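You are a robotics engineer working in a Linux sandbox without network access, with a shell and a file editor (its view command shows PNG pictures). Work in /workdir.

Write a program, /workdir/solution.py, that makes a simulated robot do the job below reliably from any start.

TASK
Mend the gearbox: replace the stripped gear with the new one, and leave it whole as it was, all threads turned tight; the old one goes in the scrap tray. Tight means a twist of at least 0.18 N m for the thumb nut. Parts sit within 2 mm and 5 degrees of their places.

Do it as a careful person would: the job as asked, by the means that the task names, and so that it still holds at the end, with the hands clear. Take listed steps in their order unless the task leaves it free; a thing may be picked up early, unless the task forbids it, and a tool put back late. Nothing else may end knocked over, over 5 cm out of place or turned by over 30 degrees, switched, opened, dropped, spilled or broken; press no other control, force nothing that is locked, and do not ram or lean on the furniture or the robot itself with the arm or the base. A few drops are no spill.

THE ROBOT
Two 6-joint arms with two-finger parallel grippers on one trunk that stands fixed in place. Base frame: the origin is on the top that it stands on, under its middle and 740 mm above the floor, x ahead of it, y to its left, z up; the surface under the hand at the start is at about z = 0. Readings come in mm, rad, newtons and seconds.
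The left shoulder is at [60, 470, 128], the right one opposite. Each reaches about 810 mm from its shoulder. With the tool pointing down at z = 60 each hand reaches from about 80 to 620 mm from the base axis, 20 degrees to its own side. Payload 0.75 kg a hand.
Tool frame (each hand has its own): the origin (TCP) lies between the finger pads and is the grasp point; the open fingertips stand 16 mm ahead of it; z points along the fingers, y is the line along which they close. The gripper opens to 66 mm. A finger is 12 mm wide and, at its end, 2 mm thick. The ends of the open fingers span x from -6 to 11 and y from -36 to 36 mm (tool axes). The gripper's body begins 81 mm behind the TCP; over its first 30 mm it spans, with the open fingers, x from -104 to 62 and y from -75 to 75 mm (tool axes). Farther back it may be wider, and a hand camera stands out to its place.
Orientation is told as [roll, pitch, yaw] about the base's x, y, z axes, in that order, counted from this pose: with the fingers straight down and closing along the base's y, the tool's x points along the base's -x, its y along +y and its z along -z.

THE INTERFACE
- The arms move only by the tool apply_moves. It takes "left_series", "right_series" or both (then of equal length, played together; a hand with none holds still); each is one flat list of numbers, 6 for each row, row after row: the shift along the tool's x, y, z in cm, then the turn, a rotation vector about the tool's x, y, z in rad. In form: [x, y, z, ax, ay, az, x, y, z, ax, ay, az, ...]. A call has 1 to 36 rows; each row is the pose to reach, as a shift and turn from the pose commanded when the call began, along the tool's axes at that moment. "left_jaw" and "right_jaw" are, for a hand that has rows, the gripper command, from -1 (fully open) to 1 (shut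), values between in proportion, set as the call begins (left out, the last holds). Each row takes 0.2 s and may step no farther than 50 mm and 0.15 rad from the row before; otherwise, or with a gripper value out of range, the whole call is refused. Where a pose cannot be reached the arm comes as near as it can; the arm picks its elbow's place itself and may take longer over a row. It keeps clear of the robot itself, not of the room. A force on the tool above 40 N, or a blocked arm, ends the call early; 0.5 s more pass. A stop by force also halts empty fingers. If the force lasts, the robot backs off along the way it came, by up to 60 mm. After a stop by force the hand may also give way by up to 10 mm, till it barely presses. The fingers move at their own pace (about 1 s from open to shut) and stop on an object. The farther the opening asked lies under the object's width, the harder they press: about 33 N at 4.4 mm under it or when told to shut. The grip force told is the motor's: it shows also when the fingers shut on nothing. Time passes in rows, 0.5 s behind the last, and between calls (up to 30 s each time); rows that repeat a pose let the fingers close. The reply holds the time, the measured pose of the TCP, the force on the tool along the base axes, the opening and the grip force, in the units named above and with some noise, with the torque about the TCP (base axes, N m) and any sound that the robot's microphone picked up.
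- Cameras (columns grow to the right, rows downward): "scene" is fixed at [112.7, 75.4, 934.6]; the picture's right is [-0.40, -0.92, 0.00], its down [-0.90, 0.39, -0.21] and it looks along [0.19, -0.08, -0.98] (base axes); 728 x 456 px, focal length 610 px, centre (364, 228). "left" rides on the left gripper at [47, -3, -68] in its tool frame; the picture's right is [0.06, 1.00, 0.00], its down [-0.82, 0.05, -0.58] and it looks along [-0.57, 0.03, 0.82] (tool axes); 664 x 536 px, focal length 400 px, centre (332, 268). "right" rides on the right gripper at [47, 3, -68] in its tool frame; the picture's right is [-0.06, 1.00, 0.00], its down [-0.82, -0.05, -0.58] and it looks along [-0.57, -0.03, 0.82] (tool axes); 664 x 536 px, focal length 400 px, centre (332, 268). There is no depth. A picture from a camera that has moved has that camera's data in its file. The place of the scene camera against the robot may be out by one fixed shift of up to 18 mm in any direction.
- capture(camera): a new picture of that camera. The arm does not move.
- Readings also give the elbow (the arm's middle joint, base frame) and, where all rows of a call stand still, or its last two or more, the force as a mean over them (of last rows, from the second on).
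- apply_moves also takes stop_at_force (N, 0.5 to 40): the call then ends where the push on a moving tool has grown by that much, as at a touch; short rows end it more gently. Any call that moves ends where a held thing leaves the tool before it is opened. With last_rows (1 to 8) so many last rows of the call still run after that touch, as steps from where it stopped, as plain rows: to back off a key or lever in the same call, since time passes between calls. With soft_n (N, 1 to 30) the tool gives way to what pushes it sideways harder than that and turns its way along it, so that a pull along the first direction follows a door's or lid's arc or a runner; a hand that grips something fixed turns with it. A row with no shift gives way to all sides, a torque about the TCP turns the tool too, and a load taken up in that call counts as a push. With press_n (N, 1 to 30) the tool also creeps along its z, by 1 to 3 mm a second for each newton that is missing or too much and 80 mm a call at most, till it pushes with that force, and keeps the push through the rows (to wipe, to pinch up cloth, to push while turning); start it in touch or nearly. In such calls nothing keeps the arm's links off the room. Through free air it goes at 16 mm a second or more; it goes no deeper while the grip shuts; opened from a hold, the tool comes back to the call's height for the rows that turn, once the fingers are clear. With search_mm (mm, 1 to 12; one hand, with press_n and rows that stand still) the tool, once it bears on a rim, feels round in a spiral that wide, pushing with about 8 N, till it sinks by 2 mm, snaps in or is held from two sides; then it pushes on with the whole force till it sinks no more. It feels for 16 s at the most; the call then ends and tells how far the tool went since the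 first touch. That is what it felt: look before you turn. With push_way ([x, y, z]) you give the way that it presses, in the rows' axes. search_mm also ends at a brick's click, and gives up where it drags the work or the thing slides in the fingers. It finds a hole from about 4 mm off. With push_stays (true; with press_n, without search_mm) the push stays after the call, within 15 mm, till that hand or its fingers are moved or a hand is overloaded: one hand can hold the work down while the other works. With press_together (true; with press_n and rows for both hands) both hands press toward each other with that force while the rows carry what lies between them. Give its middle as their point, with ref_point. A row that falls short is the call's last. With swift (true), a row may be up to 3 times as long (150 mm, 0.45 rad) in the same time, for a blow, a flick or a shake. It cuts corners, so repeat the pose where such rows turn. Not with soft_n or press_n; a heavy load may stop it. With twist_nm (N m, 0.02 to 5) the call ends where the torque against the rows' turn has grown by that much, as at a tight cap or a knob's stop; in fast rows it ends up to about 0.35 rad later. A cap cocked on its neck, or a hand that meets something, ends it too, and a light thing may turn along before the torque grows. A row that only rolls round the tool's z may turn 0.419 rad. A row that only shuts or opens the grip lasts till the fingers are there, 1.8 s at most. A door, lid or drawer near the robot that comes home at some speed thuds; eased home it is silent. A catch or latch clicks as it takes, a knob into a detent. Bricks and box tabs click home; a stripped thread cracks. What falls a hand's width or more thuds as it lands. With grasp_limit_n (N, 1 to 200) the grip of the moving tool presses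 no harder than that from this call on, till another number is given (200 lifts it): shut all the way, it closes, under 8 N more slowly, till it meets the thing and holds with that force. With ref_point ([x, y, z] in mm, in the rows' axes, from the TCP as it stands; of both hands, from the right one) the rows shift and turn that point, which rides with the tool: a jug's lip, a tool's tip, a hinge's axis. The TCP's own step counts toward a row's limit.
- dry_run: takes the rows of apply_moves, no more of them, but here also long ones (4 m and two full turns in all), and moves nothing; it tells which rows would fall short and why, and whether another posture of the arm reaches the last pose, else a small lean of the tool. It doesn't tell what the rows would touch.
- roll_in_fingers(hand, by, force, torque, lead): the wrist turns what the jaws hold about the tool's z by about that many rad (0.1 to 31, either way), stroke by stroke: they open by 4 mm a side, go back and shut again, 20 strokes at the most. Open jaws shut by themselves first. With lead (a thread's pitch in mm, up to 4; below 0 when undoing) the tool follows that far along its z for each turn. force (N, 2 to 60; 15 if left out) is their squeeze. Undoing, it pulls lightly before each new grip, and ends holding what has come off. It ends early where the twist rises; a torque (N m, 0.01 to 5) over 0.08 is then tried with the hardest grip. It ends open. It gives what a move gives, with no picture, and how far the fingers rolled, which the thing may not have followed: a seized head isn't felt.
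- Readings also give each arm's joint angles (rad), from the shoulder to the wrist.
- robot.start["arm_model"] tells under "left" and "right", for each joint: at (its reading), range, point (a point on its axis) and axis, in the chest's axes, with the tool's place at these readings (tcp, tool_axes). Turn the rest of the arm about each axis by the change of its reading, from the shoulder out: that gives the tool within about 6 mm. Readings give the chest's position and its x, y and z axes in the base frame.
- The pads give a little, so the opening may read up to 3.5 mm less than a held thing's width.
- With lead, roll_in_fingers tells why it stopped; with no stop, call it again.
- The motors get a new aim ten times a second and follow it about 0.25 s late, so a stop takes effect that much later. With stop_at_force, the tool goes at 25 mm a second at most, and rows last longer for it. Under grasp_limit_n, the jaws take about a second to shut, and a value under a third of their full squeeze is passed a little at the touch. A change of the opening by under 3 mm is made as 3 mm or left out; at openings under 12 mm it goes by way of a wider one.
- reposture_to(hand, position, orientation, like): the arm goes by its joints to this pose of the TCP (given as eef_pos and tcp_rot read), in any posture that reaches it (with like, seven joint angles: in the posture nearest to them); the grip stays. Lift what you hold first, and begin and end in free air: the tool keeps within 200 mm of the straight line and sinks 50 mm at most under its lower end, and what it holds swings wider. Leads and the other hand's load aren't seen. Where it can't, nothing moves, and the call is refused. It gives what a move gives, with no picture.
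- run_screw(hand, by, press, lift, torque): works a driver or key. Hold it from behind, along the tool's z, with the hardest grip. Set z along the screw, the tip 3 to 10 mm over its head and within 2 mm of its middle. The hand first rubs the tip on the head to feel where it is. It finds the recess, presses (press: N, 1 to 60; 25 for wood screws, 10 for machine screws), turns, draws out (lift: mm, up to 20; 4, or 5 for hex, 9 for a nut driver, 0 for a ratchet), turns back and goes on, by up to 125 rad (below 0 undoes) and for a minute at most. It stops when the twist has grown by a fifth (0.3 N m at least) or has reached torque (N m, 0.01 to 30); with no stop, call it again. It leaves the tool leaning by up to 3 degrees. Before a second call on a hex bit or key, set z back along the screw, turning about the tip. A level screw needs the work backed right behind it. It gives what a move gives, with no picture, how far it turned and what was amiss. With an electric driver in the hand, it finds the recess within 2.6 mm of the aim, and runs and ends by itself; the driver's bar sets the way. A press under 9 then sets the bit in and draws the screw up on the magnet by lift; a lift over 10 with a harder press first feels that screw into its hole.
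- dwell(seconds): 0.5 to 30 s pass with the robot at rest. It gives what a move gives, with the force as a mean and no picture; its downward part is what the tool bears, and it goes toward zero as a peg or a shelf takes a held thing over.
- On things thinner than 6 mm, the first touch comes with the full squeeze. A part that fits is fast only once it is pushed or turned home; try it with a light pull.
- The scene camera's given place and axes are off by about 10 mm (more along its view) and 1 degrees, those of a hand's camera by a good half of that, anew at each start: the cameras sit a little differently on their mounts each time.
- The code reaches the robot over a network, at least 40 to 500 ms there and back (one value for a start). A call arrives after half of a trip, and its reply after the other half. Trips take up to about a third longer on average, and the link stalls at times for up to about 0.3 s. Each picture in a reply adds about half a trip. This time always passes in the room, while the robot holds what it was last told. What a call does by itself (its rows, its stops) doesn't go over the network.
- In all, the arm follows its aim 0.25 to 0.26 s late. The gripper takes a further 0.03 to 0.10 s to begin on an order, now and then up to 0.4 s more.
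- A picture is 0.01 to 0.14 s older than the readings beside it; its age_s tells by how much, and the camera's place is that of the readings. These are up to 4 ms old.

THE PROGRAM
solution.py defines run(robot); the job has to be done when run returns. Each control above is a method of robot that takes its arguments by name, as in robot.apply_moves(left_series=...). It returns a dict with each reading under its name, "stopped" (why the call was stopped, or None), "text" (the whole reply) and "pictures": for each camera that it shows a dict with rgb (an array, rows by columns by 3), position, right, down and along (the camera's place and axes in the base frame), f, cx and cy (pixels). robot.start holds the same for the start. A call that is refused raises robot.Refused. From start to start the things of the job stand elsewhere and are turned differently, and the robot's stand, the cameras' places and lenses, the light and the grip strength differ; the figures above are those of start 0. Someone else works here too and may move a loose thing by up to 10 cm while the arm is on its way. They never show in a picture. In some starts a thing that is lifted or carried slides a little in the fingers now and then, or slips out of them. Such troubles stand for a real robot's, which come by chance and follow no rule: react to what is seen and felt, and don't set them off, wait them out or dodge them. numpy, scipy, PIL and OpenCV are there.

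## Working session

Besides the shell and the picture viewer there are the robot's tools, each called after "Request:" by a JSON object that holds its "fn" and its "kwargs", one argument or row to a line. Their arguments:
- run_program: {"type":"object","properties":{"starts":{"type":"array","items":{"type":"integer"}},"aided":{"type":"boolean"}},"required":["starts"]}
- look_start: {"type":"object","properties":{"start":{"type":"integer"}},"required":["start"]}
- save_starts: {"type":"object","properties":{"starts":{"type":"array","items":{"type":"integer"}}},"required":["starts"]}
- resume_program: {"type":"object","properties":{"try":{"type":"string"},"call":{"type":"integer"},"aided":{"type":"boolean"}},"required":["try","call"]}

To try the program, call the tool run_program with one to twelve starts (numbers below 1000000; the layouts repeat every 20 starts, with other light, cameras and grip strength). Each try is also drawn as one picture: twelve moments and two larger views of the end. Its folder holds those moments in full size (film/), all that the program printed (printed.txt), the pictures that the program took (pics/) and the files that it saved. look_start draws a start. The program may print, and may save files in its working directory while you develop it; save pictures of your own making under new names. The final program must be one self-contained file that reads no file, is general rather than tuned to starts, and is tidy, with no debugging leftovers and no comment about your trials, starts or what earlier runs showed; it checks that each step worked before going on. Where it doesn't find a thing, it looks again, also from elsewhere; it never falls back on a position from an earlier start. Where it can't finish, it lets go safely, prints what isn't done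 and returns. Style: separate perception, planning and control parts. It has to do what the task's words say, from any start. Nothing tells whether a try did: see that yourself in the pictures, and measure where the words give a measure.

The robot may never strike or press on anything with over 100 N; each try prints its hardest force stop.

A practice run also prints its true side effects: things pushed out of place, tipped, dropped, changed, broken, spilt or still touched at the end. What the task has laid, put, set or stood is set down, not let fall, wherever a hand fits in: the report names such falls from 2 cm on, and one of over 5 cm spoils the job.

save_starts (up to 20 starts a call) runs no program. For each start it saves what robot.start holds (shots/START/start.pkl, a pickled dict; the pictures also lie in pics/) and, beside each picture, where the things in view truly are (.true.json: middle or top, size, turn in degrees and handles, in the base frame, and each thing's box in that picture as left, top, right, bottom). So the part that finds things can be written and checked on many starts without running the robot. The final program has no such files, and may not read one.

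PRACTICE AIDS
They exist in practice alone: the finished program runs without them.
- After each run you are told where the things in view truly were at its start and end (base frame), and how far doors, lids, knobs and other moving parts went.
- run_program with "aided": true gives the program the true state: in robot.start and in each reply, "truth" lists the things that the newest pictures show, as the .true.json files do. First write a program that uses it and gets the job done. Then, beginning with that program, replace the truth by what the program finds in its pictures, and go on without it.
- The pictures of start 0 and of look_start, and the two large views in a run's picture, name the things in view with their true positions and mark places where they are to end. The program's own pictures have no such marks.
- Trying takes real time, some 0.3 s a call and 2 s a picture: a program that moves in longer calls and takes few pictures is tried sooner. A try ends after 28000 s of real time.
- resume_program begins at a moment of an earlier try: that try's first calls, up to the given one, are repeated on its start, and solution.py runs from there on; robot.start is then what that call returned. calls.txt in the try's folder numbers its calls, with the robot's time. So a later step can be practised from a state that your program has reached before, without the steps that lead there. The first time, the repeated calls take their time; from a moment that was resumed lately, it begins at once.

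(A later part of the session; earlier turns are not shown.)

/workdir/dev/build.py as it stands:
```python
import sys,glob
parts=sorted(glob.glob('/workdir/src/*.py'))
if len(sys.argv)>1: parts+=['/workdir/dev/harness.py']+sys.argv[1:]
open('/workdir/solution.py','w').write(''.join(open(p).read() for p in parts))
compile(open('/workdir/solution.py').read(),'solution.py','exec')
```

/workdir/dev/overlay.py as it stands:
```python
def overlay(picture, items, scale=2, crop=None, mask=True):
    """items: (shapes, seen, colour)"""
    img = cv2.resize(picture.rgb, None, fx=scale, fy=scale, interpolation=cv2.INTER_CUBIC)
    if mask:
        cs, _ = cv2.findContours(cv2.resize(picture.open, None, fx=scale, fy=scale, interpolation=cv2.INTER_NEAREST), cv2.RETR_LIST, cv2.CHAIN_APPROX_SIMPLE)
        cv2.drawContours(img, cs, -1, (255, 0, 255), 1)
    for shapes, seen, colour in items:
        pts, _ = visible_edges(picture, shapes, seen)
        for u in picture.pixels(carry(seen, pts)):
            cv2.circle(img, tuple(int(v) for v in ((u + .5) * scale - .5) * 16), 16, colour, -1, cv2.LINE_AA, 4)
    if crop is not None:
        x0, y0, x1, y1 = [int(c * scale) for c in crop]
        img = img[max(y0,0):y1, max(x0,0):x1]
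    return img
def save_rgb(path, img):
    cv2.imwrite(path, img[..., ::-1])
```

```bash
cd /workdir; sed -n 140,352p src/30_fit.py; cat src/40_bench.py
```

```text
    inner, outer = (placed(lifted(flat, part.kind.waist)) for flat in (part.kind.face[1][::2], part.kind.around[::2]))
    total, weight = 0, 0.4
    for picture in pictures:
        back = inverse(picture.camera)
        ahead = carry(back, outline)
        shown = picture.shows(ahead.reshape(-1, 3)).reshape(ahead.shape[:2])
        spots = picture.pixels(ahead[shown])
        along = picture.pixels(carry(back, further[shown])) - spots
        way = np.round(np.arctan2(along[:, 1], along[:, 0]) * 8 / np.pi).astype(int) % 8
        columns, rows = spots.round().astype(int).T
        near = np.zeros(shown.shape)
        near[shown] = np.exp(-(picture.edge_gaps[way, rows, columns] * ahead[shown, 2] / picture.focal / width) ** 2)
        colour = picture.colour_at(part.colour, inner, 0.5).mean(1)
        colour *= 1 - 0.6 * picture.colour_at(part.colour, outer, 0.5).mean(1)
        total, weight = total + near.mean(1) * colour, weight + shown.mean(1)
    return total / weight


def search_poses(pictures, part, places, axes, random):
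    """Improve the best of many guessed poses by trial and error; give those that differ, the best first."""
    swing, tries = 1 / np.array(part.kind.size)[[1, 0, 0]], 30
    for width, kept in ((6, 400), (4, 200), (3, 100), (2, 60), (1.5, 40), (1.2, 40)):
        scores = likeness(pictures, part, places, axes, width).reshape(-1, tries)
        best = np.argsort(-scores.max(1))[:kept]
        scores, best = scores.max(1)[best], best * tries + scores.argmax(1)[best]
        winners, tries = list(zip(places[best], axes[best], scores)), min(30, 4800 // kept)
        steps = random.normal(size=(kept, tries, 6)) * width * random.random((kept, tries, 1))
        steps[:, 0] = 0
        steps = steps.reshape(-1, 6)
        places = np.repeat(places[best], tries, 0) + steps[:, :3] * (1, 1, 2)
        axes = np.repeat(axes[best], tries, 0) @ Rotation.from_rotvec(steps[:, 3:] * swing).as_matrix()
    found = []
    for place, turned, score in winners:
        if score > 0.16 and all(np.linalg.norm(place - part.kind.middle_of(other)) > 15 for other in found):
            found.append(pose(place, turned) @ pose(-part.kind.waist * Z))
    return found


def plain_underside(picture, seen, others):
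    """For a gear taken to show its underside: above zero if it is plain about its bore, below if a hub is there."""
    eye, points = inverse(seen)[:3, 3], lifted(rings(6.5, 8, 9.5, 11, 12.5), 0)
    points = carry(seen, points[~np.any([shape.hides(eye, points) for shape in others], axis=0)])
    columns, rows = picture.pixels(points[picture.shows(points)]).round().astype(int).T
    return 0.07 - np.std(picture.tints[rows, columns, 2]) if eye[2] < 0 and len(rows) > 20 else 0.0


@dataclass
class Fit:
    seen: np.ndarray     # the thing's pose in the camera's frame
    doubt: np.ndarray    # its covariance, along the thing's own axes
    share: float         # the share of its visible outline that lies on edges
    count: int           # how many points of the outline are visible
    cost: float          # how far it lies from what was expected (squared, in sigmas)

    @property
    def merit(self):
        return self.share - 0.002 * self.cost


def visible_edges(picture, shapes, seen):
    eye = inverse(seen)[:3, 3]
    points, ways = joined(shape.edges(eye) for shape in shapes)
    keep = picture.shows(carry(seen, points))
    points, ways = points[keep], ways[keep]
    keep = ~np.any([shape.hides(eye, points) for shape in shapes], axis=0)
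    return points[keep], ways[keep]


def pixel_rates(picture, seen, points, normals):
    """How fast each point moves along its normal in the picture as the pose changes."""
    ahead = carry(seen, points)
    pull = np.c_[normals, -(normals * ahead[:, :2]).sum(1) / ahead[:, 2]] * picture.focal / ahead[:, 2:]
    pull = pull @ seen[:3, :3]
    return np.c_[pull, np.cross(points, pull)]


def refine(picture, shapes, expected, doubt, start, widths):
    """Draw the outline onto nearby edges, looking less far in each round."""
    seen, belief, clutter = start, np.linalg.inv(doubt), 0.15
    for width in widths:
        points, ways = visible_edges(picture, shapes, seen)
        if len(points) < 12:
            return Fit(expected, doubt, 0.0, 0, 0.0)
        spots = picture.pixels(carry(seen, points))
        ways = unit(picture.pixels(carry(seen, points + 0.01 * ways)) - spots + 1e-9)
        normals, offsets, strengths = picture.edges_across(spots, ways, int(2.5 * width + 2))
        rates = pixel_rates(picture, seen, points, normals)
        gone, step = change_between(expected, seen), np.zeros(6)
        for _ in range(4):
            misses = offsets - (rates @ step)[:, None]
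            votes = strengths * np.exp(-0.5 * (misses / width) ** 2)
            total = votes.sum(1) + clutter
            weights, pulls = votes.sum(1) / total, (votes * misses).sum(1) / total
            noise = 4 * width ** 2
            information = (rates.T * weights) @ rates / noise + belief
            step += np.linalg.solve(information, rates.T @ pulls / noise - belief @ (gone + step))
        seen = seen @ change(step)
    gone = change_between(expected, seen)
    return Fit(seen, np.linalg.inv(information), weights.mean() * (1 + clutter), len(points), gone @ belief @ gone)


def fit_shapes(picture, shapes, expected, doubt):
    """Best fit of the shapes near an expected pose; where that is vague, from several beginnings."""
    points, _ = visible_edges(picture, shapes, expected)
    if len(points) < 12:
        return Fit(expected, doubt, 0.0, 0, 0.0)
    root = np.linalg.cholesky(doubt)
    rates = np.vstack([pixel_rates(picture, expected, points, np.tile(way, (len(points), 1))) for way in np.eye(2)])
    _, sizes, modes = np.linalg.svd(rates @ root / np.sqrt(len(points)), full_matrices=False)
    steps = [np.zeros(6)]
    for size, mode in zip(sizes[:3], modes[:3]):
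        if size > 5:
            steps = [step + root @ mode * far for step in steps for far in (0, -1.5, 1.5)]
    widest = np.clip(0.8 * np.linalg.norm(sizes), 3, 12)
    widths = [w for w in (12, 8, 5.5, 4, 2.5, 1.5) if w <= widest + 1]
    fits = [refine(picture, shapes, expected, doubt, expected @ change(step), widths) for step in steps]
    best = max(fits, key=lambda fit: fit.merit)
    return refine(picture, shapes, expected, doubt, best.seen, (1.5, 1, 1))


def fit_thing(picture, kind, expected, doubt, others=()):
    """Fit a thing by its plain outline and then, if it is close enough, by its teeth."""
    fit = fit_shapes(picture, kind.shapes + list(others), expected, doubt)
    if not kind.teeth or not fit.count or np.linalg.norm(fit.seen[:3, 3]) > 6 * kind.size[0] + 70:
        return fit
    doubt = doubt + spread(0, 0, 0, 0, 0, 1)
    starts = [fit.seen @ flat_pose(0, 0, 0, phase * 2 * np.pi / kind.teeth) for phase in (-0.25, 0, 0.25, 0.5)]
    fits = [refine(picture, kind.detail + list(others), expected, doubt, start, (3, 2, 1.5, 1, 1)) for start in starts]
    return max(fits, key=lambda fit: fit.merit)


# =====================================================================
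# Perception: self-calibration
# =====================================================================

class Calibration:
    """Kalman filter over what the readings get wrong, and over the gearbox's place.

    For each arm it holds the joints' offsets, a shift of its foot, the camera's seat
    on the hand, and a small wobble of the hand that fades as the arm moves on.
    """
    OFFSETS, FOOT, SEAT, WOBBLE = slice(0, 6), slice(6, 9), slice(9, 15), slice(15, 21)
    WOBBLE_SIGMAS = [0.3] * 3 + [0.002] * 3
    ARM_SIGMAS = ([0.015, 0.015, 0.015, 0.035, 0.035, 0.05] + [3.0] * 3
                  + [4.0, 4.0, 6.5] + [0.007] * 3 + WOBBLE_SIGMAS)
    GEARBOX = slice(42, 45)

    def __init__(self, chains, mounts):
        self.chains, self.mounts = chains, mounts
        self.slots = {side: slice(21 * k, 21 * k + 21) for k, side in enumerate(chains)}
        self.state = np.zeros(45)
        self.doubt = spread(*self.ARM_SIGMAS, *self.ARM_SIGMAS, 100, 100, 1)

    def tool(self, side, joints, state=None):
        """Where the tool truly is at these readings."""
        own = (self.state if state is None else state)[self.slots[side]]
        tool, _ = self.chains[side].forward(joints + own[self.OFFSETS])
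        return shifted(tool, own[self.FOOT]) @ change(own[self.WOBBLE])

    def joints(self, side, tool, seed=None):
        """The readings at which the tool truly has this pose."""
        own, chain = self.state[self.slots[side]], self.chains[side]
        target = shifted(tool @ inverse(change(own[self.WOBBLE])), -own[self.FOOT])
        true = chain.posture(target) if seed is None else chain.solve(target, seed + own[self.OFFSETS])
        return true - own[self.OFFSETS]

    def mount(self, side, state=None):
        """The camera's pose in the tool frame."""
        own = (self.state if state is None else state)[self.slots[side]]
        return self.mounts[side] @ change(own[self.SEAT])

    def camera(self, side, joints, state=None):
        return self.tool(side, joints, state) @ self.mount(side, state)

    def gearbox(self, state=None):
        x, y, yaw = (self.state if state is None else state)[self.GEARBOX]
        return flat_pose(x, y, 0, yaw)

    def put_gearbox(self, where):
        self.state[self.GEARBOX] = where[0, 3], where[1, 3], yaw_of(where)

    def gearbox_moved(self, sigma):
        self.doubt[self.GEARBOX, self.GEARBOX] += spread(sigma, sigma, sigma / 100)

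    def arm_moved(self, side, distance):
        index = np.arange(45)[self.slots[side]][self.WOBBLE]
        kept = np.exp(-distance / 150)
        self.state[index] *= kept
        self.doubt[index] *= kept
        self.doubt[:, index] *= kept
        self.doubt[index, index] += (1 - kept ** 2) * np.square(self.WOBBLE_SIGMAS)

    def _rates(self, predict, state):
        here = predict(state)
        return np.array([change_between(here, predict(state + step)) / 1e-4 for step in 1e-4 * np.eye(45)]).T

    def expect(self, predict):
        """The pose that predict(state) gives, and its covariance."""
        rates = self._rates(predict, self.state)
        return predict(self.state), rates @ self.doubt @ rates.T + spread(*[0.03] * 3, *[2e-4] * 3)

    def learn(self, predict, expected_doubt, fit):
        """Take in a fit that was made with expect(predict) as its prior."""
        state = self.state
        for _ in range(3):
            rates = self._rates(predict, state)
            doubt = rates @ self.doubt @ rates.T + spread(*[0.03] * 3, *[2e-4] * 3)
            gain = self.doubt @ rates.T @ np.linalg.inv(doubt)
            state = self.state + gain @ (change_between(predict(state), fit.seen) + rates @ (state - self.state))
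        news = np.linalg.inv(fit.doubt) - np.linalg.inv(expected_doubt)
        self.state = state
        self.doubt = self.doubt - gain @ (doubt - np.linalg.inv(np.linalg.inv(doubt) + news)) @ gain.T
        self.doubt = (self.doubt + self.doubt.T) / 2


# =====================================================================
# Perception: what is known of the bench
# =====================================================================

class Bench:
    """Where the gearbox and the parts are, kept up to date from the hand cameras' pictures."""
    MIDDLE = flat_pose(320, 0, 0, -np.pi / 2)
    XS, YS = np.arange(70, 560, 3.0), np.arange(-480, 480, 3.0)

    def __init__(self, start):
        chains = {side: Chain(start["arm_model"][side], np.array(start["chest position"])) for side in SIDES}
        mounts = {side: inverse(read_pose(start, side)) @ Picture(start["pictures"][side]).camera for side in SIDES}
        self.calibration = Calibration(chains, mounts)
        self.calibration.put_gearbox(self.MIDDLE)
        self.nuts = [Part(side + " nut", NUT, "brass", flat_pose(x, 0, 93), True) for side, x in zip(SIDES, STUDS)]
        self.bar = Part("bar", BAR, "grey", flat_pose(0, 0, POST_TOP), True)
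        self.red = Part("red gear", HUB_GEAR, "red", flat_pose(PINS[2], 0, 63), True)
        self.blue = Part("blue gear", PINION_GEAR, "blue", flat_pose(PINS[1], 0, 55), True)
        self.old = Part("stripped gear", WORN_GEAR, "brass", flat_pose(PINS[0], 0, 47), True)
        self.new = Part("new gear", PINION_GEAR, "white", self.old.seat, place=self.MIDDLE, lost=True)
        self.tray = Part("scrap tray", TRAY, "red", place=self.MIDDLE, lost=True)
        self.parts = [*self.nuts, self.bar, self.red, self.blue, self.old, self.new, self.tray]
        self.levels, self.board = np.full((len(self.XS), len(self.YS)), np.nan), Lines()

    @property
    def gearbox(self):
        return self.calibration.gearbox()

    def pose_of(self, part):
        return self.gearbox @ part.seat if part.seated else part.place

    def aim_picture(self, picture):
        """Give a picture the camera's pose as it is now believed to be."""
        picture.camera = self.calibration.camera(picture.side, picture.joints)
        return picture

    def tool_in(self, picture):
        return self.calibration.tool(picture.side, picture.joints)

    def see_fingers(self, picture, opening):
        """Learn how the camera sits on the hand from the fingers' outline."""
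        def predict(state):
            return inverse(self.calibration.mount(picture.side, state))
        expected, doubt = self.calibration.expect(predict)
        fit = fit_shapes(picture, finger_shapes(opening), expected, doubt)
        if fit.share > 0.8:
            self.calibration.learn(predict, doubt, fit)
        return fit.share > 0.8

    def gearbox_shapes(self, picture, without=None):
        """The gearbox's outline as it now is, with all that may hide some of it, in its own frame."""
        shapes, back = list(HOUSING), inverse(self.gearbox)
        for part in (part for part in self.parts if part is not without):
            if part.seated:
                shapes.append(Placed(part.kind.shapes, part.seat, shown=part.kind is BAR))
                if part.kind is NUT:
                    shapes.append(Rod(part.seat[0, 3], 0, 13.5, part.seat[2, 3], part.seat[2, 3] + 21, shown=()))
            elif part.grip is not None:
                shapes.append(Placed(part.kind.shapes, back @ self.tool_in(picture) @ part.grip, shown=False))
            elif part.place is not None and not part.lost and self.over_gearbox(part.place, 20):
                shapes.append(Placed(part.kind.shapes, back @ part.place, shown=False))
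        return shapes

    def gearbox_colours(self):
        colours = list(HOUSING_COLOURS)
        for part in self.parts:
            if part.seated:
                name, height, points = part.face
                colours.append((name, height + part.seat[2, 3], points + part.seat[:2, 3]))
        return colours

    def gearbox_in_view(self, picture):
        """Whether enough of the gearbox's outline is in a picture to tell where it is."""
        points, _ = visible_edges(picture, self.gearbox_shapes(picture), inverse(picture.camera) @ self.gearbox)
        return len(points) > 55

    def see_gearbox(self, picture, reach=130, swing=0.8):
        """Fit the gearbox where it is expected, else search for it; learn from the fit."""
        calibration, shapes = self.calibration, self.gearbox_shapes(picture)

        def predict(state):
            return inverse(calibration.camera(picture.side, picture.joints, state)) @ calibration.gearbox(state)

        def sound(fit, count=40):
            return fit.share > 0.7 and fit.count > count and fit.cost < 30

        expected, belief = calibration.expect(predict)
        doubt, fit = belief, None
        if belief[0, 0] + belief[1, 1] < 9 ** 2:
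            fit = fit_shapes(picture, shapes, expected, doubt)
        if fit is None or not sound(fit, 20):
            doubt = spread(5, 5, *np.minimum(np.sqrt(np.diag(belief)[2:5]), (8, 0.04, 0.04)), 0.05)
            guesses = search_colours(picture, self.gearbox_colours(), self.gearbox, reach,
                                     np.arange(-swing, swing, 0.07), cell=4.0, count=2)
            starts = [inverse(picture.camera) @ guess for guess, score in guesses if score > 0.3]
            fit = max((fit_shapes(picture, shapes, start, doubt) for start in starts + [expected]),
                      key=lambda fit: sound(fit) * fit.merit * min(fit.count, 150))
            if not sound(fit):
                return False
            gone = change_between(expected, fit.seen)
            if gone @ np.linalg.solve(belief + fit.doubt, gone) > 25:
                calibration.gearbox_moved(3 + np.linalg.norm(gone[:2]) + 100 * abs(gone[5]))
        calibration.learn(predict, doubt, fit)
        self.aim_picture(picture)
        return True

    def orient_gearbox(self, pictures):
        """The closed gearbox has the same outline either way round; the gears' colours tell which end is which."""
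        def match(gearbox):
            return sum(picture.colour_at(gear.colour, carry(gearbox @ gear.seat, lifted(rings(20, 23, 26), 6)), 0).sum()
                       for picture in map(self.aim_picture, pictures) for gear in (self.red, self.old))
        self.calibration.put_gearbox(max(self.gearbox, self.gearbox @ flat_pose(0, 0, 0, np.pi), key=match))

    def screens(self, picture, part, where):
        """The shapes that may hide a part, in its own frame."""
        return [Placed(self.gearbox_shapes(picture, part), inverse(where) @ self.gearbox, shown=False)]

    def solids(self, without, ground):
        """All that a hand has to keep off at a part that stands at this height, in the base frame."""
        parts = [Placed(part.kind.walls or part.kind.shapes, self.pose_of(part))
                 for part in self.parts if part is not without and part.grip is None and not part.lost]
        return [STAND, Placed(HOUSING, self.gearbox), *parts] + [self.board] * bool(ground < BOARD_TOP / 2)

    def rate_part(self, picture, part, expected, sigmas):
        """Fit a part near an expected pose: how sure the fit is (at most 1; above 0 it counts), and the pose."""
        others = self.screens(picture, part, expected)
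        fit = fit_thing(picture, part.kind, inverse(picture.camera) @ expected, spread(*sigmas), others)
        where = picture.camera @ fit.seen
        name, height, points = part.face
        points = lifted(points, height + 0.5 if where[2, 2] > 0.8 else part.kind.waist)
        points = points[~others[0].hides(carry(inverse(expected), picture.camera[:3, 3]), points)]
        match = picture.colour_at(name + " or glare", carry(where, points), np.nan)
        coloured = np.isfinite(match).sum() > 2 and np.nanmean(match) > 0.35
        sound = coloured and fit.count > 25 and fit.cost < 30
        return sound * (fit.share - part.kind.share) / (1 - part.kind.share), where

    def fit_part(self, picture, part, expected, sigmas):
        """The part's pose in the base frame, if the picture shows it near the expected one."""
        sureness, where = self.rate_part(picture, part, expected, sigmas)
        return where if sureness > 0 else None

    def see_lying(self, picture, part, sigma):
        """Measure a loose part anew, about sigma from where it was last seen."""
        lean = min(0.01 + sigma / 100, part.kind.lean) + min(0.3 * np.sin(tilt_of(part.place)), 0.08)
        where = self.fit_part(picture, part, part.place, (sigma, sigma, sigma, lean, lean, sigma / 100))
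        if where is not None:
            part.place = where
        return where is not None

    def see_held(self, picture, part):
        """Measure how a part sits in the fingers; it may have slid or swung between them."""
        tool, pinch, fits = self.tool_in(picture), pose((FINGERTIP - 4) * Z), []
        sigmas = np.array([1.2, 1.2, 1.0, 0.015, 0.025, 0.015])
        for wide, slid, swung in ((1, 0, 0), (4, 0, 0), (3, 5, 0), (3, 3, 0.2), (3, 3, -0.2)):
            expected = tool @ pinch @ pose(slid * Z, turn(swung * Y)) @ inverse(pinch) @ part.grip
            fits.append(self.rate_part(picture, part, expected, wide * sigmas))
            if fits[-1][0] > 0.3:
                break
        sureness, where = max(fits, key=lambda fit: fit[0])
        if sureness > 0:
            part.grip = inverse(tool) @ where
        return sureness > 0

    def find_lying(self, pictures, part, reach):
        """Search pictures for a part that lies on the board or the table, within reach of its last place."""
        turns = (0.0,) if part.kind.teeth else np.arange(-np.pi / 2, np.pi / 2, 0.06)
        near = flat_pose(*part.place[:2, 3], BOARD_TOP, yaw_of(part.place))
        cell, lean = min(3.0, part.kind.size[1] / 6), part.kind.lean
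        twins = [other.place[:2, 3] for other in self.parts if other is not part and other.colour == part.colour
                 and other.place is not None and not other.lost]
        found = [(score - np.linalg.norm(guess[:3, 3] - picture.camera[:3, 3]) / 2000, guess, picture)
                 for picture in map(self.aim_picture, pictures)
                 for guess, score in search_colours(picture, part.colours("green or wood"), near, reach, turns, cell)
                 if score > 0.55 and guess[0, 3] < self.XS[-1] and not self.over_gearbox(guess)
                 and all(np.linalg.norm(twin - guess[:2, 3]) > 25 for twin in twins)]
        for _, guess, picture in sorted(found, key=lambda entry: -entry[0]):
            where = self.fit_part(picture, part, guess, (4, 4, 5, lean, lean, 0.05))
            if where is not None:
                part.place, part.lost = where, False
                return True
        return False

    def guess_poses(self, pictures, part, middle, reach):
        """Rough poses near a point, any way up and on top of anything, at which the pictures may show a part."""
        random, count, kind = np.random.default_rng(int(abs(middle).sum())), 24000, part.kind
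        offsets = random.normal(0, reach, (20 * count, 2)) * np.sqrt(random.random((20 * count, 1)))
        places = np.c_[middle[:2] + offsets, random.uniform(2, STUD_TOP + 10, 20 * count)]
        beside = np.abs(carry(inverse(self.gearbox), places))[:, :2] > np.add((123, 62), kind.size[0] / 2)
        places[beside.any(1), 2] *= 0.4
        matches = np.array([picture.colour_at(part.colour, places + (4, 4, 0), np.nan) for picture in pictures])
        weights = (np.nansum(matches, 0) / (np.isfinite(matches).sum(0) + 0.3)) ** 3 + 1e-9
        for twin in self.parts:
            if twin is not part and twin.colour == part.colour and twin.grip is None and not twin.lost:
                weights *= np.linalg.norm(places - twin.kind.middle_of(self.pose_of(twin)), axis=1) > 15
        places = places[random.choice(len(places), count, p=weights / weights.sum())]
        sways = (1, 1, 0) if kind.teeth else (0.9, 0.3, 0)
        leans = random.normal(size=(count, 3)) * sways * random.random((count, 1))
        yaws = yaw_of(part.place) + random.normal(0, 0.8, (count, 1)) * random.random((count, 1))
        axes = (Rotation.from_rotvec(yaws * Z) * Rotation.from_rotvec(leans)).as_matrix()
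        return [guess for guess in search_poses(pictures, part, places, axes, random)
                if kind.lowest(guess) > -2 * SUNKEN]

    def weigh_pose(self, pictures, part, where, lean):
        """Fit a part to several pictures in turn; give the fit's merit and the pose."""
        kind, doubt, merit = part.kind, spread(4, 4, 4, lean, lean, 0.05), -5.0 * len(pictures) * (lean > 0.1)
        for count, picture in enumerate(pictures * 2):
            others, seen = self.screens(picture, part, where), inverse(picture.camera) @ where
            if count < len(pictures):
                fit = refine(picture, kind.shapes + others, seen, doubt, seen, (8, 5.5, 4, 2.5, 1.5)[2 * bool(count):])
            else:
                fit = fit_thing(picture, kind, seen, doubt, others)
                merit += fit.count * (fit.share - 0.55) - fit.cost
                merit += 400 * plain_underside(picture, fit.seen, others) if kind in GEARS else 0
            where, doubt = picture.camera @ fit.seen, fit.doubt + spread(0.8, 0.8, 0.8, lean / 10, lean / 10, 0.02)
        return merit, where

    def see_astray(self, pictures, part, guess):
        """Measure a part near a rough pose, trying each way that it may lie."""
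        kind = part.kind
        ways = [(guess[:3, :3], 0.2), (levelled(guess)[:3, :3], 0.01)]
        if kind in GEARS:
            ways += [(guess[:3, :3] @ turn(0.25 * way), 0.2) for way in (X, Y, -X, -Y)]
        if kind.teeth:
            ways += [(axes @ turn(np.pi * X), lean) for axes, lean in ways]
        if kind is NUT:
            ways += [(turn(k * np.pi / 6 * Z) @ turn(np.pi / 2 * X), 0.2) for k in range(12)]
        if kind is BAR:
            ways += [(guess[:3, :3] @ turn(roll * X), 0.2) for roll in (-0.8, -0.4, 0.4, 0.8, 1.4)]
        starts = [(pose(kind.middle_of(guess), axes) @ pose(-kind.waist * Z), lean) for axes, lean in ways]
        where = max((self.weigh_pose(pictures, part, *start) for start in starts), key=lambda result: result[0])[1]
        if kind is BAR and where[2, 2] < 0:
            where = where @ pose(kind.size[2] * Z, turn(np.pi * X))
        if kind.teeth:
            where = where @ flat_pose(0, 0, 0, np.arctan2(where[2, 1], where[2, 0]))
        *_, second, best = sorted(self.rate_part(picture, part, where, (1.5, 1.5, 1.5, 0.03, 0.03, 0.02))[0]
                                  for picture in pictures)
        if second <= 0 or best + second < 0.4 or kind.lowest(where) < -SUNKEN:
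            return False
        part.place, part.lost = where, False
        part.astray |= tilt_of(where) > 0.15 or where[2, 3] > 2 * BOARD_TOP
        return True

    def see_seated(self, picture, part):
        """Whether the part is in its place in the gearbox; a nut may stand anywhere along its thread."""
        seat, play = self.gearbox @ part.seat, THREAD_LENGTH / 2 * (part.kind is NUT)
        where = self.fit_part(picture, part, shifted(seat, play * Z), (1, 1, 3, 0.02, 0.02, 0.01))
        return where is not None and self.off_seat(part, shifted(where, -play * Z)) < 2.5 + play

    def over_gearbox(self, where, margin=0.0):
        return bool(np.all(np.abs(carry(inverse(self.gearbox), where[:3, 3])[:2]) < np.array([113, 52]) + margin))

    def housing_gaps(self):
        """How far each cell of the ground map is from the housing."""
        grid = level_grid(self.XS, self.YS, 2 * BOARD_TOP)
        return Placed(HOUSING, self.gearbox).gaps(grid.reshape(-1, 3)).reshape(self.levels.shape)

    def in_tray(self, part):
        if part.place is None or part.lost or self.tray.lost:
            return False
        return np.abs(carry(inverse(self.tray.place), part.place[:3, 3])[:2]).max() < 25

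    def off_seat(self, part, where):
        """How far the farthest point of a part's underside is from where it belongs."""
        seat = self.gearbox @ part.seat
        rim = lifted(square(1, 1) * part.kind.size[:2], 0)
        if part.kind.teeth:
            where, rim = turned_like(where, seat), rim / np.sqrt(2)
        return np.linalg.norm(carry(where, rim) - carry(seat, rim), axis=1).max()

    def block(self, spot):
        """Note that the ground about a spot is not bare after all."""
        self.levels[np.linalg.norm(level_grid(self.XS, self.YS, spot[2, 3]) - spot[:3, 3], axis=-1) < 30] = np.nan

    def map_ground(self, pictures):
        """Find where the board, or the table beside it, is bare."""
        def seen_as(name, z):
            grid = level_grid(self.XS, self.YS, z)
            views = [picture.colour_at(name, grid, 0) * (np.linalg.norm(grid - picture.camera[:3, 3], axis=-1) < 600)
                     for picture in map(self.aim_picture, pictures)]
            return cv2.morphologyEx((np.max(views, axis=0) > 0.6).astype(np.uint8), cv2.MORPH_CLOSE, np.ones((2, 2)))
        green, wood = seen_as("green", BOARD_TOP), seen_as("wood", 0.0)
        solid = cv2.findNonZero(cv2.morphologyEx(green, cv2.MORPH_OPEN, np.ones((7, 7))))
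        if solid is not None:
            corners = cv2.boxPoints(cv2.minAreaRect(solid))
            board = cv2.fillConvexPoly(np.zeros_like(green), corners.astype(np.int32), 1)
            self.levels[(wood > 0) & (cv2.dilate(board, np.ones((5, 5))) == 0)] = 0.0
            self.levels[(green > 0) & (board > 0)] = BOARD_TOP
            a, b, c = corners[:3, ::-1] * (self.XS[1] - self.XS[0]) + (self.XS[0], self.YS[0])
            half = np.array([np.linalg.norm(b - a) / 2, np.linalg.norm(c - b) / 2, BOARD_TOP])
            self.board = Placed([Block(-half, half)], flat_pose(*(a + c) / 2, 0, np.arctan2(*(b - a)[::-1])))
```

```bash
cd /workdir; cat src/20_shapes.py src/25_things.py
```

```text
# =====================================================================
# Perception: shapes
# =====================================================================
# A shape gives points on its edges with their directions, as seen from an eye. It tells which
# points it hides, and how far points are outside it. All is in the frame of the thing it belongs to.

NO_EDGES = np.zeros((0, 3)), np.zeros((0, 3))


def joined(edges):
    edges = [NO_EDGES] + list(edges)
    return np.vstack([e[0] for e in edges]), np.vstack([e[1] for e in edges])


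def segment(a, b, gap):
    a, b = np.asarray(a, float), np.asarray(b, float)
    count = max(1, int(np.linalg.norm(b - a) / gap))
    share = (np.arange(count)[:, None] + 0.5) / count
    return a + share * (b - a), np.tile(unit(b - a), (count, 1))


def circle(middle, radius, gap):
    angles = np.linspace(0, 2 * np.pi, max(12, int(2 * np.pi * radius / gap)), endpoint=False)
    outward = np.c_[np.cos(angles), np.sin(angles), np.zeros_like(angles)]
    return np.asarray(middle) + radius * outward, np.cross(Z, outward)


def teeth(middle, count, root, tip, root_width, tip_width):
    """The outline of a toothed wheel that has a tooth along x."""
    pitch, found = 2 * np.pi / count, []
    corners = [(root, -root_width / 2, 0), (tip, -tip_width / 2, 0), (tip, tip_width / 2, 0), (root, root_width / 2, 0)]
    corners.append(turn(pitch * Z) @ corners[0])
    points, ways = joined(segment(a, b, 1.5) for a, b in zip(corners, corners[1:]))
    for k in range(count):
        rotation = turn(k * pitch * Z).T
        found.append((points @ rotation + middle, ways @ rotation))
    return joined(found)


def slab_span(eye, rays, low, high):
    """Where rays from the eye enter and leave the space between two bounds."""
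    rays = np.where(np.abs(rays) < 1e-9, 1e-9, rays)
    a, b = (low - eye) / rays, (high - eye) / rays
    return np.minimum(a, b), np.maximum(a, b)


class Lines:
    """Edges that look the same from everywhere and hide nothing."""

    def __init__(self, *edges):
        self.fixed = joined(edges)

    def edges(self, eye):
        return self.fixed

    def hides(self, eye, points):
        return np.zeros(len(points), bool)

    def gaps(self, points):
        return np.full(len(points), np.inf)


class Faces(Lines):
    """The edges of the underside or those of the top, as the eye is below or above a height."""

    def __init__(self, under, over, height):
        self.under, self.over, self.height = under, over, height

    def edges(self, eye):
        return (self.over if eye[2] > self.height else self.under).edges(eye)


class Block:
    """A box, with rounded edges if radius is given. With shown false it only hides."""

    def __init__(self, low, high, radius=0.0, shown=True):
        self.low, self.high = np.array(low, float), np.array(high, float)
        self.radius, self.shown = radius, shown

    def edges(self, eye):
        if not self.shown:
            return NO_EDGES
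        bounds = {-1: self.low + self.radius, 1: self.high - self.radius}
        found = []
        for along, b, c in ((0, 1, 2), (1, 2, 0), (2, 0, 1)):
            for side_b, side_c in ((-1, -1), (-1, 1), (1, -1), (1, 1)):
                start = bounds[-1].copy()
                start[b], start[c] = bounds[side_b][b], bounds[side_c][c]
                end = start.copy()
                end[along] = bounds[1][along]
                view = eye - start
                faces_seen = int(view[b] * side_b > self.radius) + int(view[c] * side_c > self.radius)
                if faces_seen == 1 or (faces_seen == 2 and not self.radius):
                    outward = np.zeros(3)
                    outward[b], outward[c] = side_b * abs(view[c]), side_c * abs(view[b])
                    bulge = self.radius * unit(outward)
                    found.append(segment(start + bulge, end + bulge, 3.0))
        return joined(found)

    def hides(self, eye, points):
        inset = 0.6 + 0.5 * self.radius
        enter, leave = slab_span(eye, points - eye, self.low + inset, self.high - inset)
        enter, leave = enter.max(1), leave.min(1)
        return (enter < leave) & (enter < 1) & (leave > 0)

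    def gaps(self, points):
        return np.maximum(self.low - points, points - self.high).max(1)


class Rod:
    """An upright cylinder. shown names its edges that can be seen: top, foot, sides."""

    def __init__(self, x, y, radius, bottom, top, shown=("top", "sides")):
        self.middle, self.radius = np.array([x, y, 0.0]), radius
        self.bottom, self.top, self.shown = bottom, top, shown

    def edges(self, eye):
        found = []
        if "top" in self.shown:
            found.append(circle(self.middle + self.top * Z, self.radius, 1.5))
        if "foot" in self.shown:
            found.append(circle(self.middle + self.bottom * Z, self.radius, 1.5))
        away = (eye - self.middle)[:2]
        if "sides" in self.shown and np.linalg.norm(away) > 1.5 * self.radius:
            half = np.arccos(self.radius / np.linalg.norm(away))
            for angle in np.arctan2(away[1], away[0]) + np.array([-half, half]):
                foot = self.middle + self.radius * np.array([np.cos(angle), np.sin(angle), 0])
                found.append(segment(foot + self.bottom * Z, foot + self.top * Z, 1.5))
        return joined(found)

    def hides(self, eye, points):
        rays, away = points - eye, (eye - self.middle)[:2]
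        a, b = (rays[:, :2] ** 2).sum(1) + 1e-9, rays[:, :2] @ away
        square = b * b - a * (away @ away - (self.radius - 0.3) ** 2)
        root = np.sqrt(np.maximum(square, 0))
        enter, leave = slab_span(eye[2], rays[:, 2], self.bottom + 0.3, self.top - 0.3)
        enter, leave = np.maximum(enter, (-b - root) / a), np.minimum(leave, (root - b) / a)
        return (square > 0) & (enter < leave) & (enter < 1) & (leave > 0)

    def gaps(self, points):
        x, y, z = (points - self.middle).T
        return np.maximum(np.hypot(x, y) - self.radius, np.maximum(self.bottom - z, z - self.top))


class Placed:
    """Shapes set at a pose. With shown false they only hide."""

    def __init__(self, shapes, where, shown=True):
        self.shapes, self.where, self.back, self.shown = shapes, where, inverse(where), shown

    def edges(self, eye):
        if not self.shown:
            return NO_EDGES
        points, ways = joined(shape.edges(carry(self.back, eye)) for shape in self.shapes)
        return carry(self.where, points), ways @ self.where[:3, :3].T

    def hides(self, eye, points):
        eye, points = carry(self.back, eye), carry(self.back, points)
        return np.any([shape.hides(eye, points) for shape in self.shapes], axis=0)

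    def gaps(self, points):
        points = carry(self.back, points)
        return np.min([shape.gaps(points) for shape in self.shapes], axis=0)


# =====================================================================
# Perception: the things of the job
# =====================================================================
# The gearbox's frame lies on the table under the middle of its bar, x along the bar
# toward the winch drum. A loose part's frame is at the middle of its underside.

BOARD_TOP, HOUSING_TOP, POST_TOP, PIN_TOP, STUD_TOP = 10.0, 46.0, 85.0, 95.6, 105.0
PINS, BOSS_TOPS, STUDS = (-39.0, 0.0, 39.0), (46.4, 54.4, 62.4), (-94.0, 94.0)
THREAD_PITCH, THREAD_LENGTH = 1.0, 6.0
TRAY_FLOOR, TRAY_RIM = 4.0, 26.0
SUNKEN = 8.0    # how far into the table a true find may seem to reach


def dots(xs, ys):
    return np.array(list(product(xs, ys)), float)


def rings(*radii):
    return np.vstack([circle((0, 0, 0), radius, radius / 3)[0][:, :2] for radius in radii])


def square(half, count):
    points = dots(*[np.linspace(-half, half, count + 1)] * 2)
    return points[np.abs(points).max(1) == half]


def lifted(points, z):
    return np.c_[points, np.full(len(points), z)]


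@dataclass(eq=False)
class Kind:
    """What things of one sort have in common."""
    shapes: list                # the outline as seen from afar
    face: tuple                 # a height, and points there that have the thing's colour
    around: np.ndarray          # points beside it that do not
    size: tuple = (0, 0, 0)     # half length, half width, height
    detail: list = None         # the outline as seen from close by
    teeth: int = 0              # of a round thing
    tip_height: float = 0.0     # of the fingertips over its underside, in a grasp
    width: float = 0.0          # the opening that the gripper reads on it, from above
    rim_width: float = 0.0      # and on its broadest part
    share: float = 0.6          # how much of its outline must lie on edges for a fit to count
    lean: float = 0.03          # how far it may well lean where it lies
    waist: float = 4.0          # the height of the middle of its broadest part
    walls: list = None          # of a hollow thing

    def middle_of(self, where):
        return carry(where, self.waist * Z)

    def lowest(self, where):
        return carry(where, self.wire[0])[:, 2].min()

    @cached_property
    def wire(self):
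        """Some sixty points on its edges all round, and their directions."""
        points, ways = joined(shape.edges(1000 * way) for shape in self.shapes for way in (Z, -Z))
        kept = np.unique(points.round(1), axis=0, return_index=True)[1]
        kept = np.sort(kept)[np.linspace(0, len(kept) - 1, 64).astype(int)]
        return points[kept], ways[kept]


def gear_kind(width, share):
    body = [Rod(0, 0, 31.7, 0, 6, shown=()), Rod(0, 0, 10.8, 6, 20, shown=()),
            Lines(*(circle((0, 0, z), 3.15, 0.8) for z in (0, 20)))]
    plain = Faces(*(Lines(circle((0, 0, z), 30.3, 1.5)) for z in (0, 6)), 3)
    toothed = Faces(*(Lines(teeth((0, 0, z), 40, 28.15, 31.4, 2.9, 1.25)) for z in (0, 6)), 3)
    return Kind(body + [plain], (6, rings(19, 25)), rings(40), (31.5, 31.5, 20), body + [toothed],
                teeth=40, tip_height=8.0, width=width, rim_width=59.0, share=share, lean=0.12, waist=3.0)


GEARS = PINION_GEAR, HUB_GEAR, WORN_GEAR = gear_kind(15.9, 0.65), gear_kind(17.8, 0.65), gear_kind(15.9, 0.45)
COLLAR = [Rod(0, 0, 6.3, 0, 4, shown=("top", "foot", "sides")), Lines(*(circle((0, 0, z), 3.2, 0.7) for z in (0, 14)))]
KNURL = [Rod(0, 0, 12.0, 4, 14, shown=()), Lines(*(teeth((0, 0, z), 24, 11.8, 12.5, 2.2, 0.8) for z in (4, 14)))]
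NUT = Kind(COLLAR + [Rod(0, 0, 12.25, 4, 14, shown=("top", "foot", "sides"))],
           (14, rings(6, 9)), rings(20), (12.5, 12.5, 14), COLLAR + KNURL,
           teeth=24, tip_height=3.5, width=23.7, rim_width=23.7, share=0.7, lean=0.004, waist=9.0)
BAR = Kind([Block((-108, -15, 0), (108, 15, 8)),
            Lines(*(circle((x, 0, z), 3.35, 1.5) for x in PINS + STUDS for z in (0, 8)))],
           (8, dots(range(-102, 103, 17), (-9, 9))),
           np.vstack([dots(range(-90, 91, 30), (-25, 25)), dots((-118, 118), (-8, -3, 3, 8))]), (108, 15, 8),
           tip_height=1.5, width=29.6, share=0.8)
TRAY = Kind([Block((-50, -50, 0), (50, 50, TRAY_RIM), radius=1.0)], (TRAY_RIM, square(41, 4)), square(64, 6),
            (50, 50, TRAY_RIM), share=0.75,
            walls=[Placed([Block((45, -50, 0), (50, 50, TRAY_RIM))], flat_pose(0, 0, 0, k * np.pi / 2))
                   for k in range(4)])

# The box itself, its motor and winch drum, the posts with their studs, the bosses with their pins.
HOUSING = [
    Block((-113.2, -52.1, BOARD_TOP), (113.2, 52.1, HOUSING_TOP), radius=4.8),
    Block((-55, 25, BOARD_TOP), (-23, 86, 56), shown=False),
    Block((110, -18, BOARD_TOP), (134, 18, 44), shown=False),
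    *(Rod(x, 0, 8.3, HOUSING_TOP, POST_TOP, shown=("sides",)) for x in STUDS),
    *(Rod(x, 0, 3.3, POST_TOP, STUD_TOP - 1, shown=()) for x in STUDS),
    *(Rod(x, 0, 5.75, HOUSING_TOP, top) for x, top in zip(PINS, BOSS_TOPS)),
    *(Rod(x, 0, 3.3, HOUSING_TOP, PIN_TOP - 2, shown=()) for x in PINS),
    Lines(*(circle((x, 0, STUD_TOP), 2.1, 1.0) for x in STUDS), *(circle((x, 0, PIN_TOP), 1.6, 1.0) for x in PINS)),
]
HOUSING_COLOURS = [
    ("grey", HOUSING_TOP, dots((-105, -90, -75, 75, 90, 105), (-44, -32, 32, 44))),
    ("not grey", HOUSING_TOP, np.vstack([dots((-100, -75, 0, 25, 50, 75, 100), (-68, 68)),
                                         dots((-130, 130), (-45, -35, 35, 45))])),
]

STAND = Rod(0, 0, 45, 0, 150)   # the foot of the robot's trunk

# Straight stretches of a finger's outline in the tool frame, y counted from its inner face.
FINGER_EDGES = np.array([[[13.63, 14.43, -12.65], [8.84, 3.79, 11.55]],
                         [[6.40, 0.05, 16.00], [0.00, 0.00, 16.00]],
                         [[-4.34, 0.68, 9.35], [-19.80, 4.96, -32.60]]])
FINGER_COVER = np.array([[8.5, -0.3, 17], [-2, -0.3, 17], [-25, 6.0, -45], [-5, 90, -45], [21, 90, -28], [17, 22, -28]])


def on_both_fingers(points, opening):
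    return [(points + (0, opening / 2, 0)) * (1, side, 1) for side in (-1, 1)]


def finger_shapes(opening):
    return [Lines(*(segment(a, b, 1.2) for finger in on_both_fingers(FINGER_EDGES, opening) for a, b in finger))]


@lru_cache
def hand_points(width, opening):
    """Points that fill the room which a hand needs round a thing, and the margin that each should keep."""
    fingers = [(x, side * y, FINGERTIP - back) for back in np.arange(0, 96, 4.0) for side in (-1, 1)
               for x in np.linspace(-2 - 0.37 * back, 8 + 0.2 * back, 3 + int(back / 12))
               for y in np.linspace(width / 2, opening / 2 + 2 + 0.43 * back, 3 + int(back / 15))]
    body = [lifted(dots(np.linspace(-104, 62, 15), np.linspace(-75, 75, 14)), -81)]
    body += [lifted(square(1, 10) * (83, 75) - (21, 0), z) for z in range(-96, -200, -15)]
    body += [lifted(dots(range(30, 67, 9), range(-24, 25, 12)), z) for z in (-60, -72)]
    points = np.vstack([fingers] + body)
    return points, np.where(np.arange(len(points)) < len(fingers), 3.0, 12.0)


@dataclass(eq=False)
class Part:
    """A thing of the job. It is seated in the gearbox, lies at a place, or is held with a grip."""
    name: str
    kind: Kind
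    colour: str
    seat: np.ndarray = None     # where it belongs, in the gearbox's frame
    seated: bool = False
    place: np.ndarray = None    # where it was last seen lying, in the base frame
    grip: np.ndarray = None     # how it is held, in the tool frame
    lost: bool = False          # place only tells where to begin the search
    astray: bool = False        # it has fallen, or lies in a way that it was not laid
    misses: tuple = ()          # the tool poses from which the hand has tried in vain to pick it up

    @property
    def face(self):
        return (self.colour, *self.kind.face)

    def colours(self, ground):
        """Its pattern of colours when it lies on this ground."""
        return [self.face, (ground, self.kind.face[0], self.kind.around)]
```

```bash
cd /workdir; python3 dev/build.py; md5sum solution.py; cp solution.py dev/old/solution_061.py; diff dev/old/solution_056.py solution.py; awk 'length>120' solution.py | wc -l
```

```text
0deb3a66c5049a88f9a3288744e31dc5  solution.py
131c131,132
<     FULL_STRETCH = 584.0    # from shoulder to wrist; beyond it the arm steers badly
---
>     FULL_STRETCH = 584.0                # from shoulder to wrist; beyond it the arm steers badly
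>     MID_REACH = (0.0, 1.5, 0.0, 1.65)   # shoulder, elbow, forearm and wrist, with the tool pointing down
186c187
<         seed = self.at.copy()
---
>         seed = np.r_[self.at[0], self.MID_REACH, self.at[5]]
0
```

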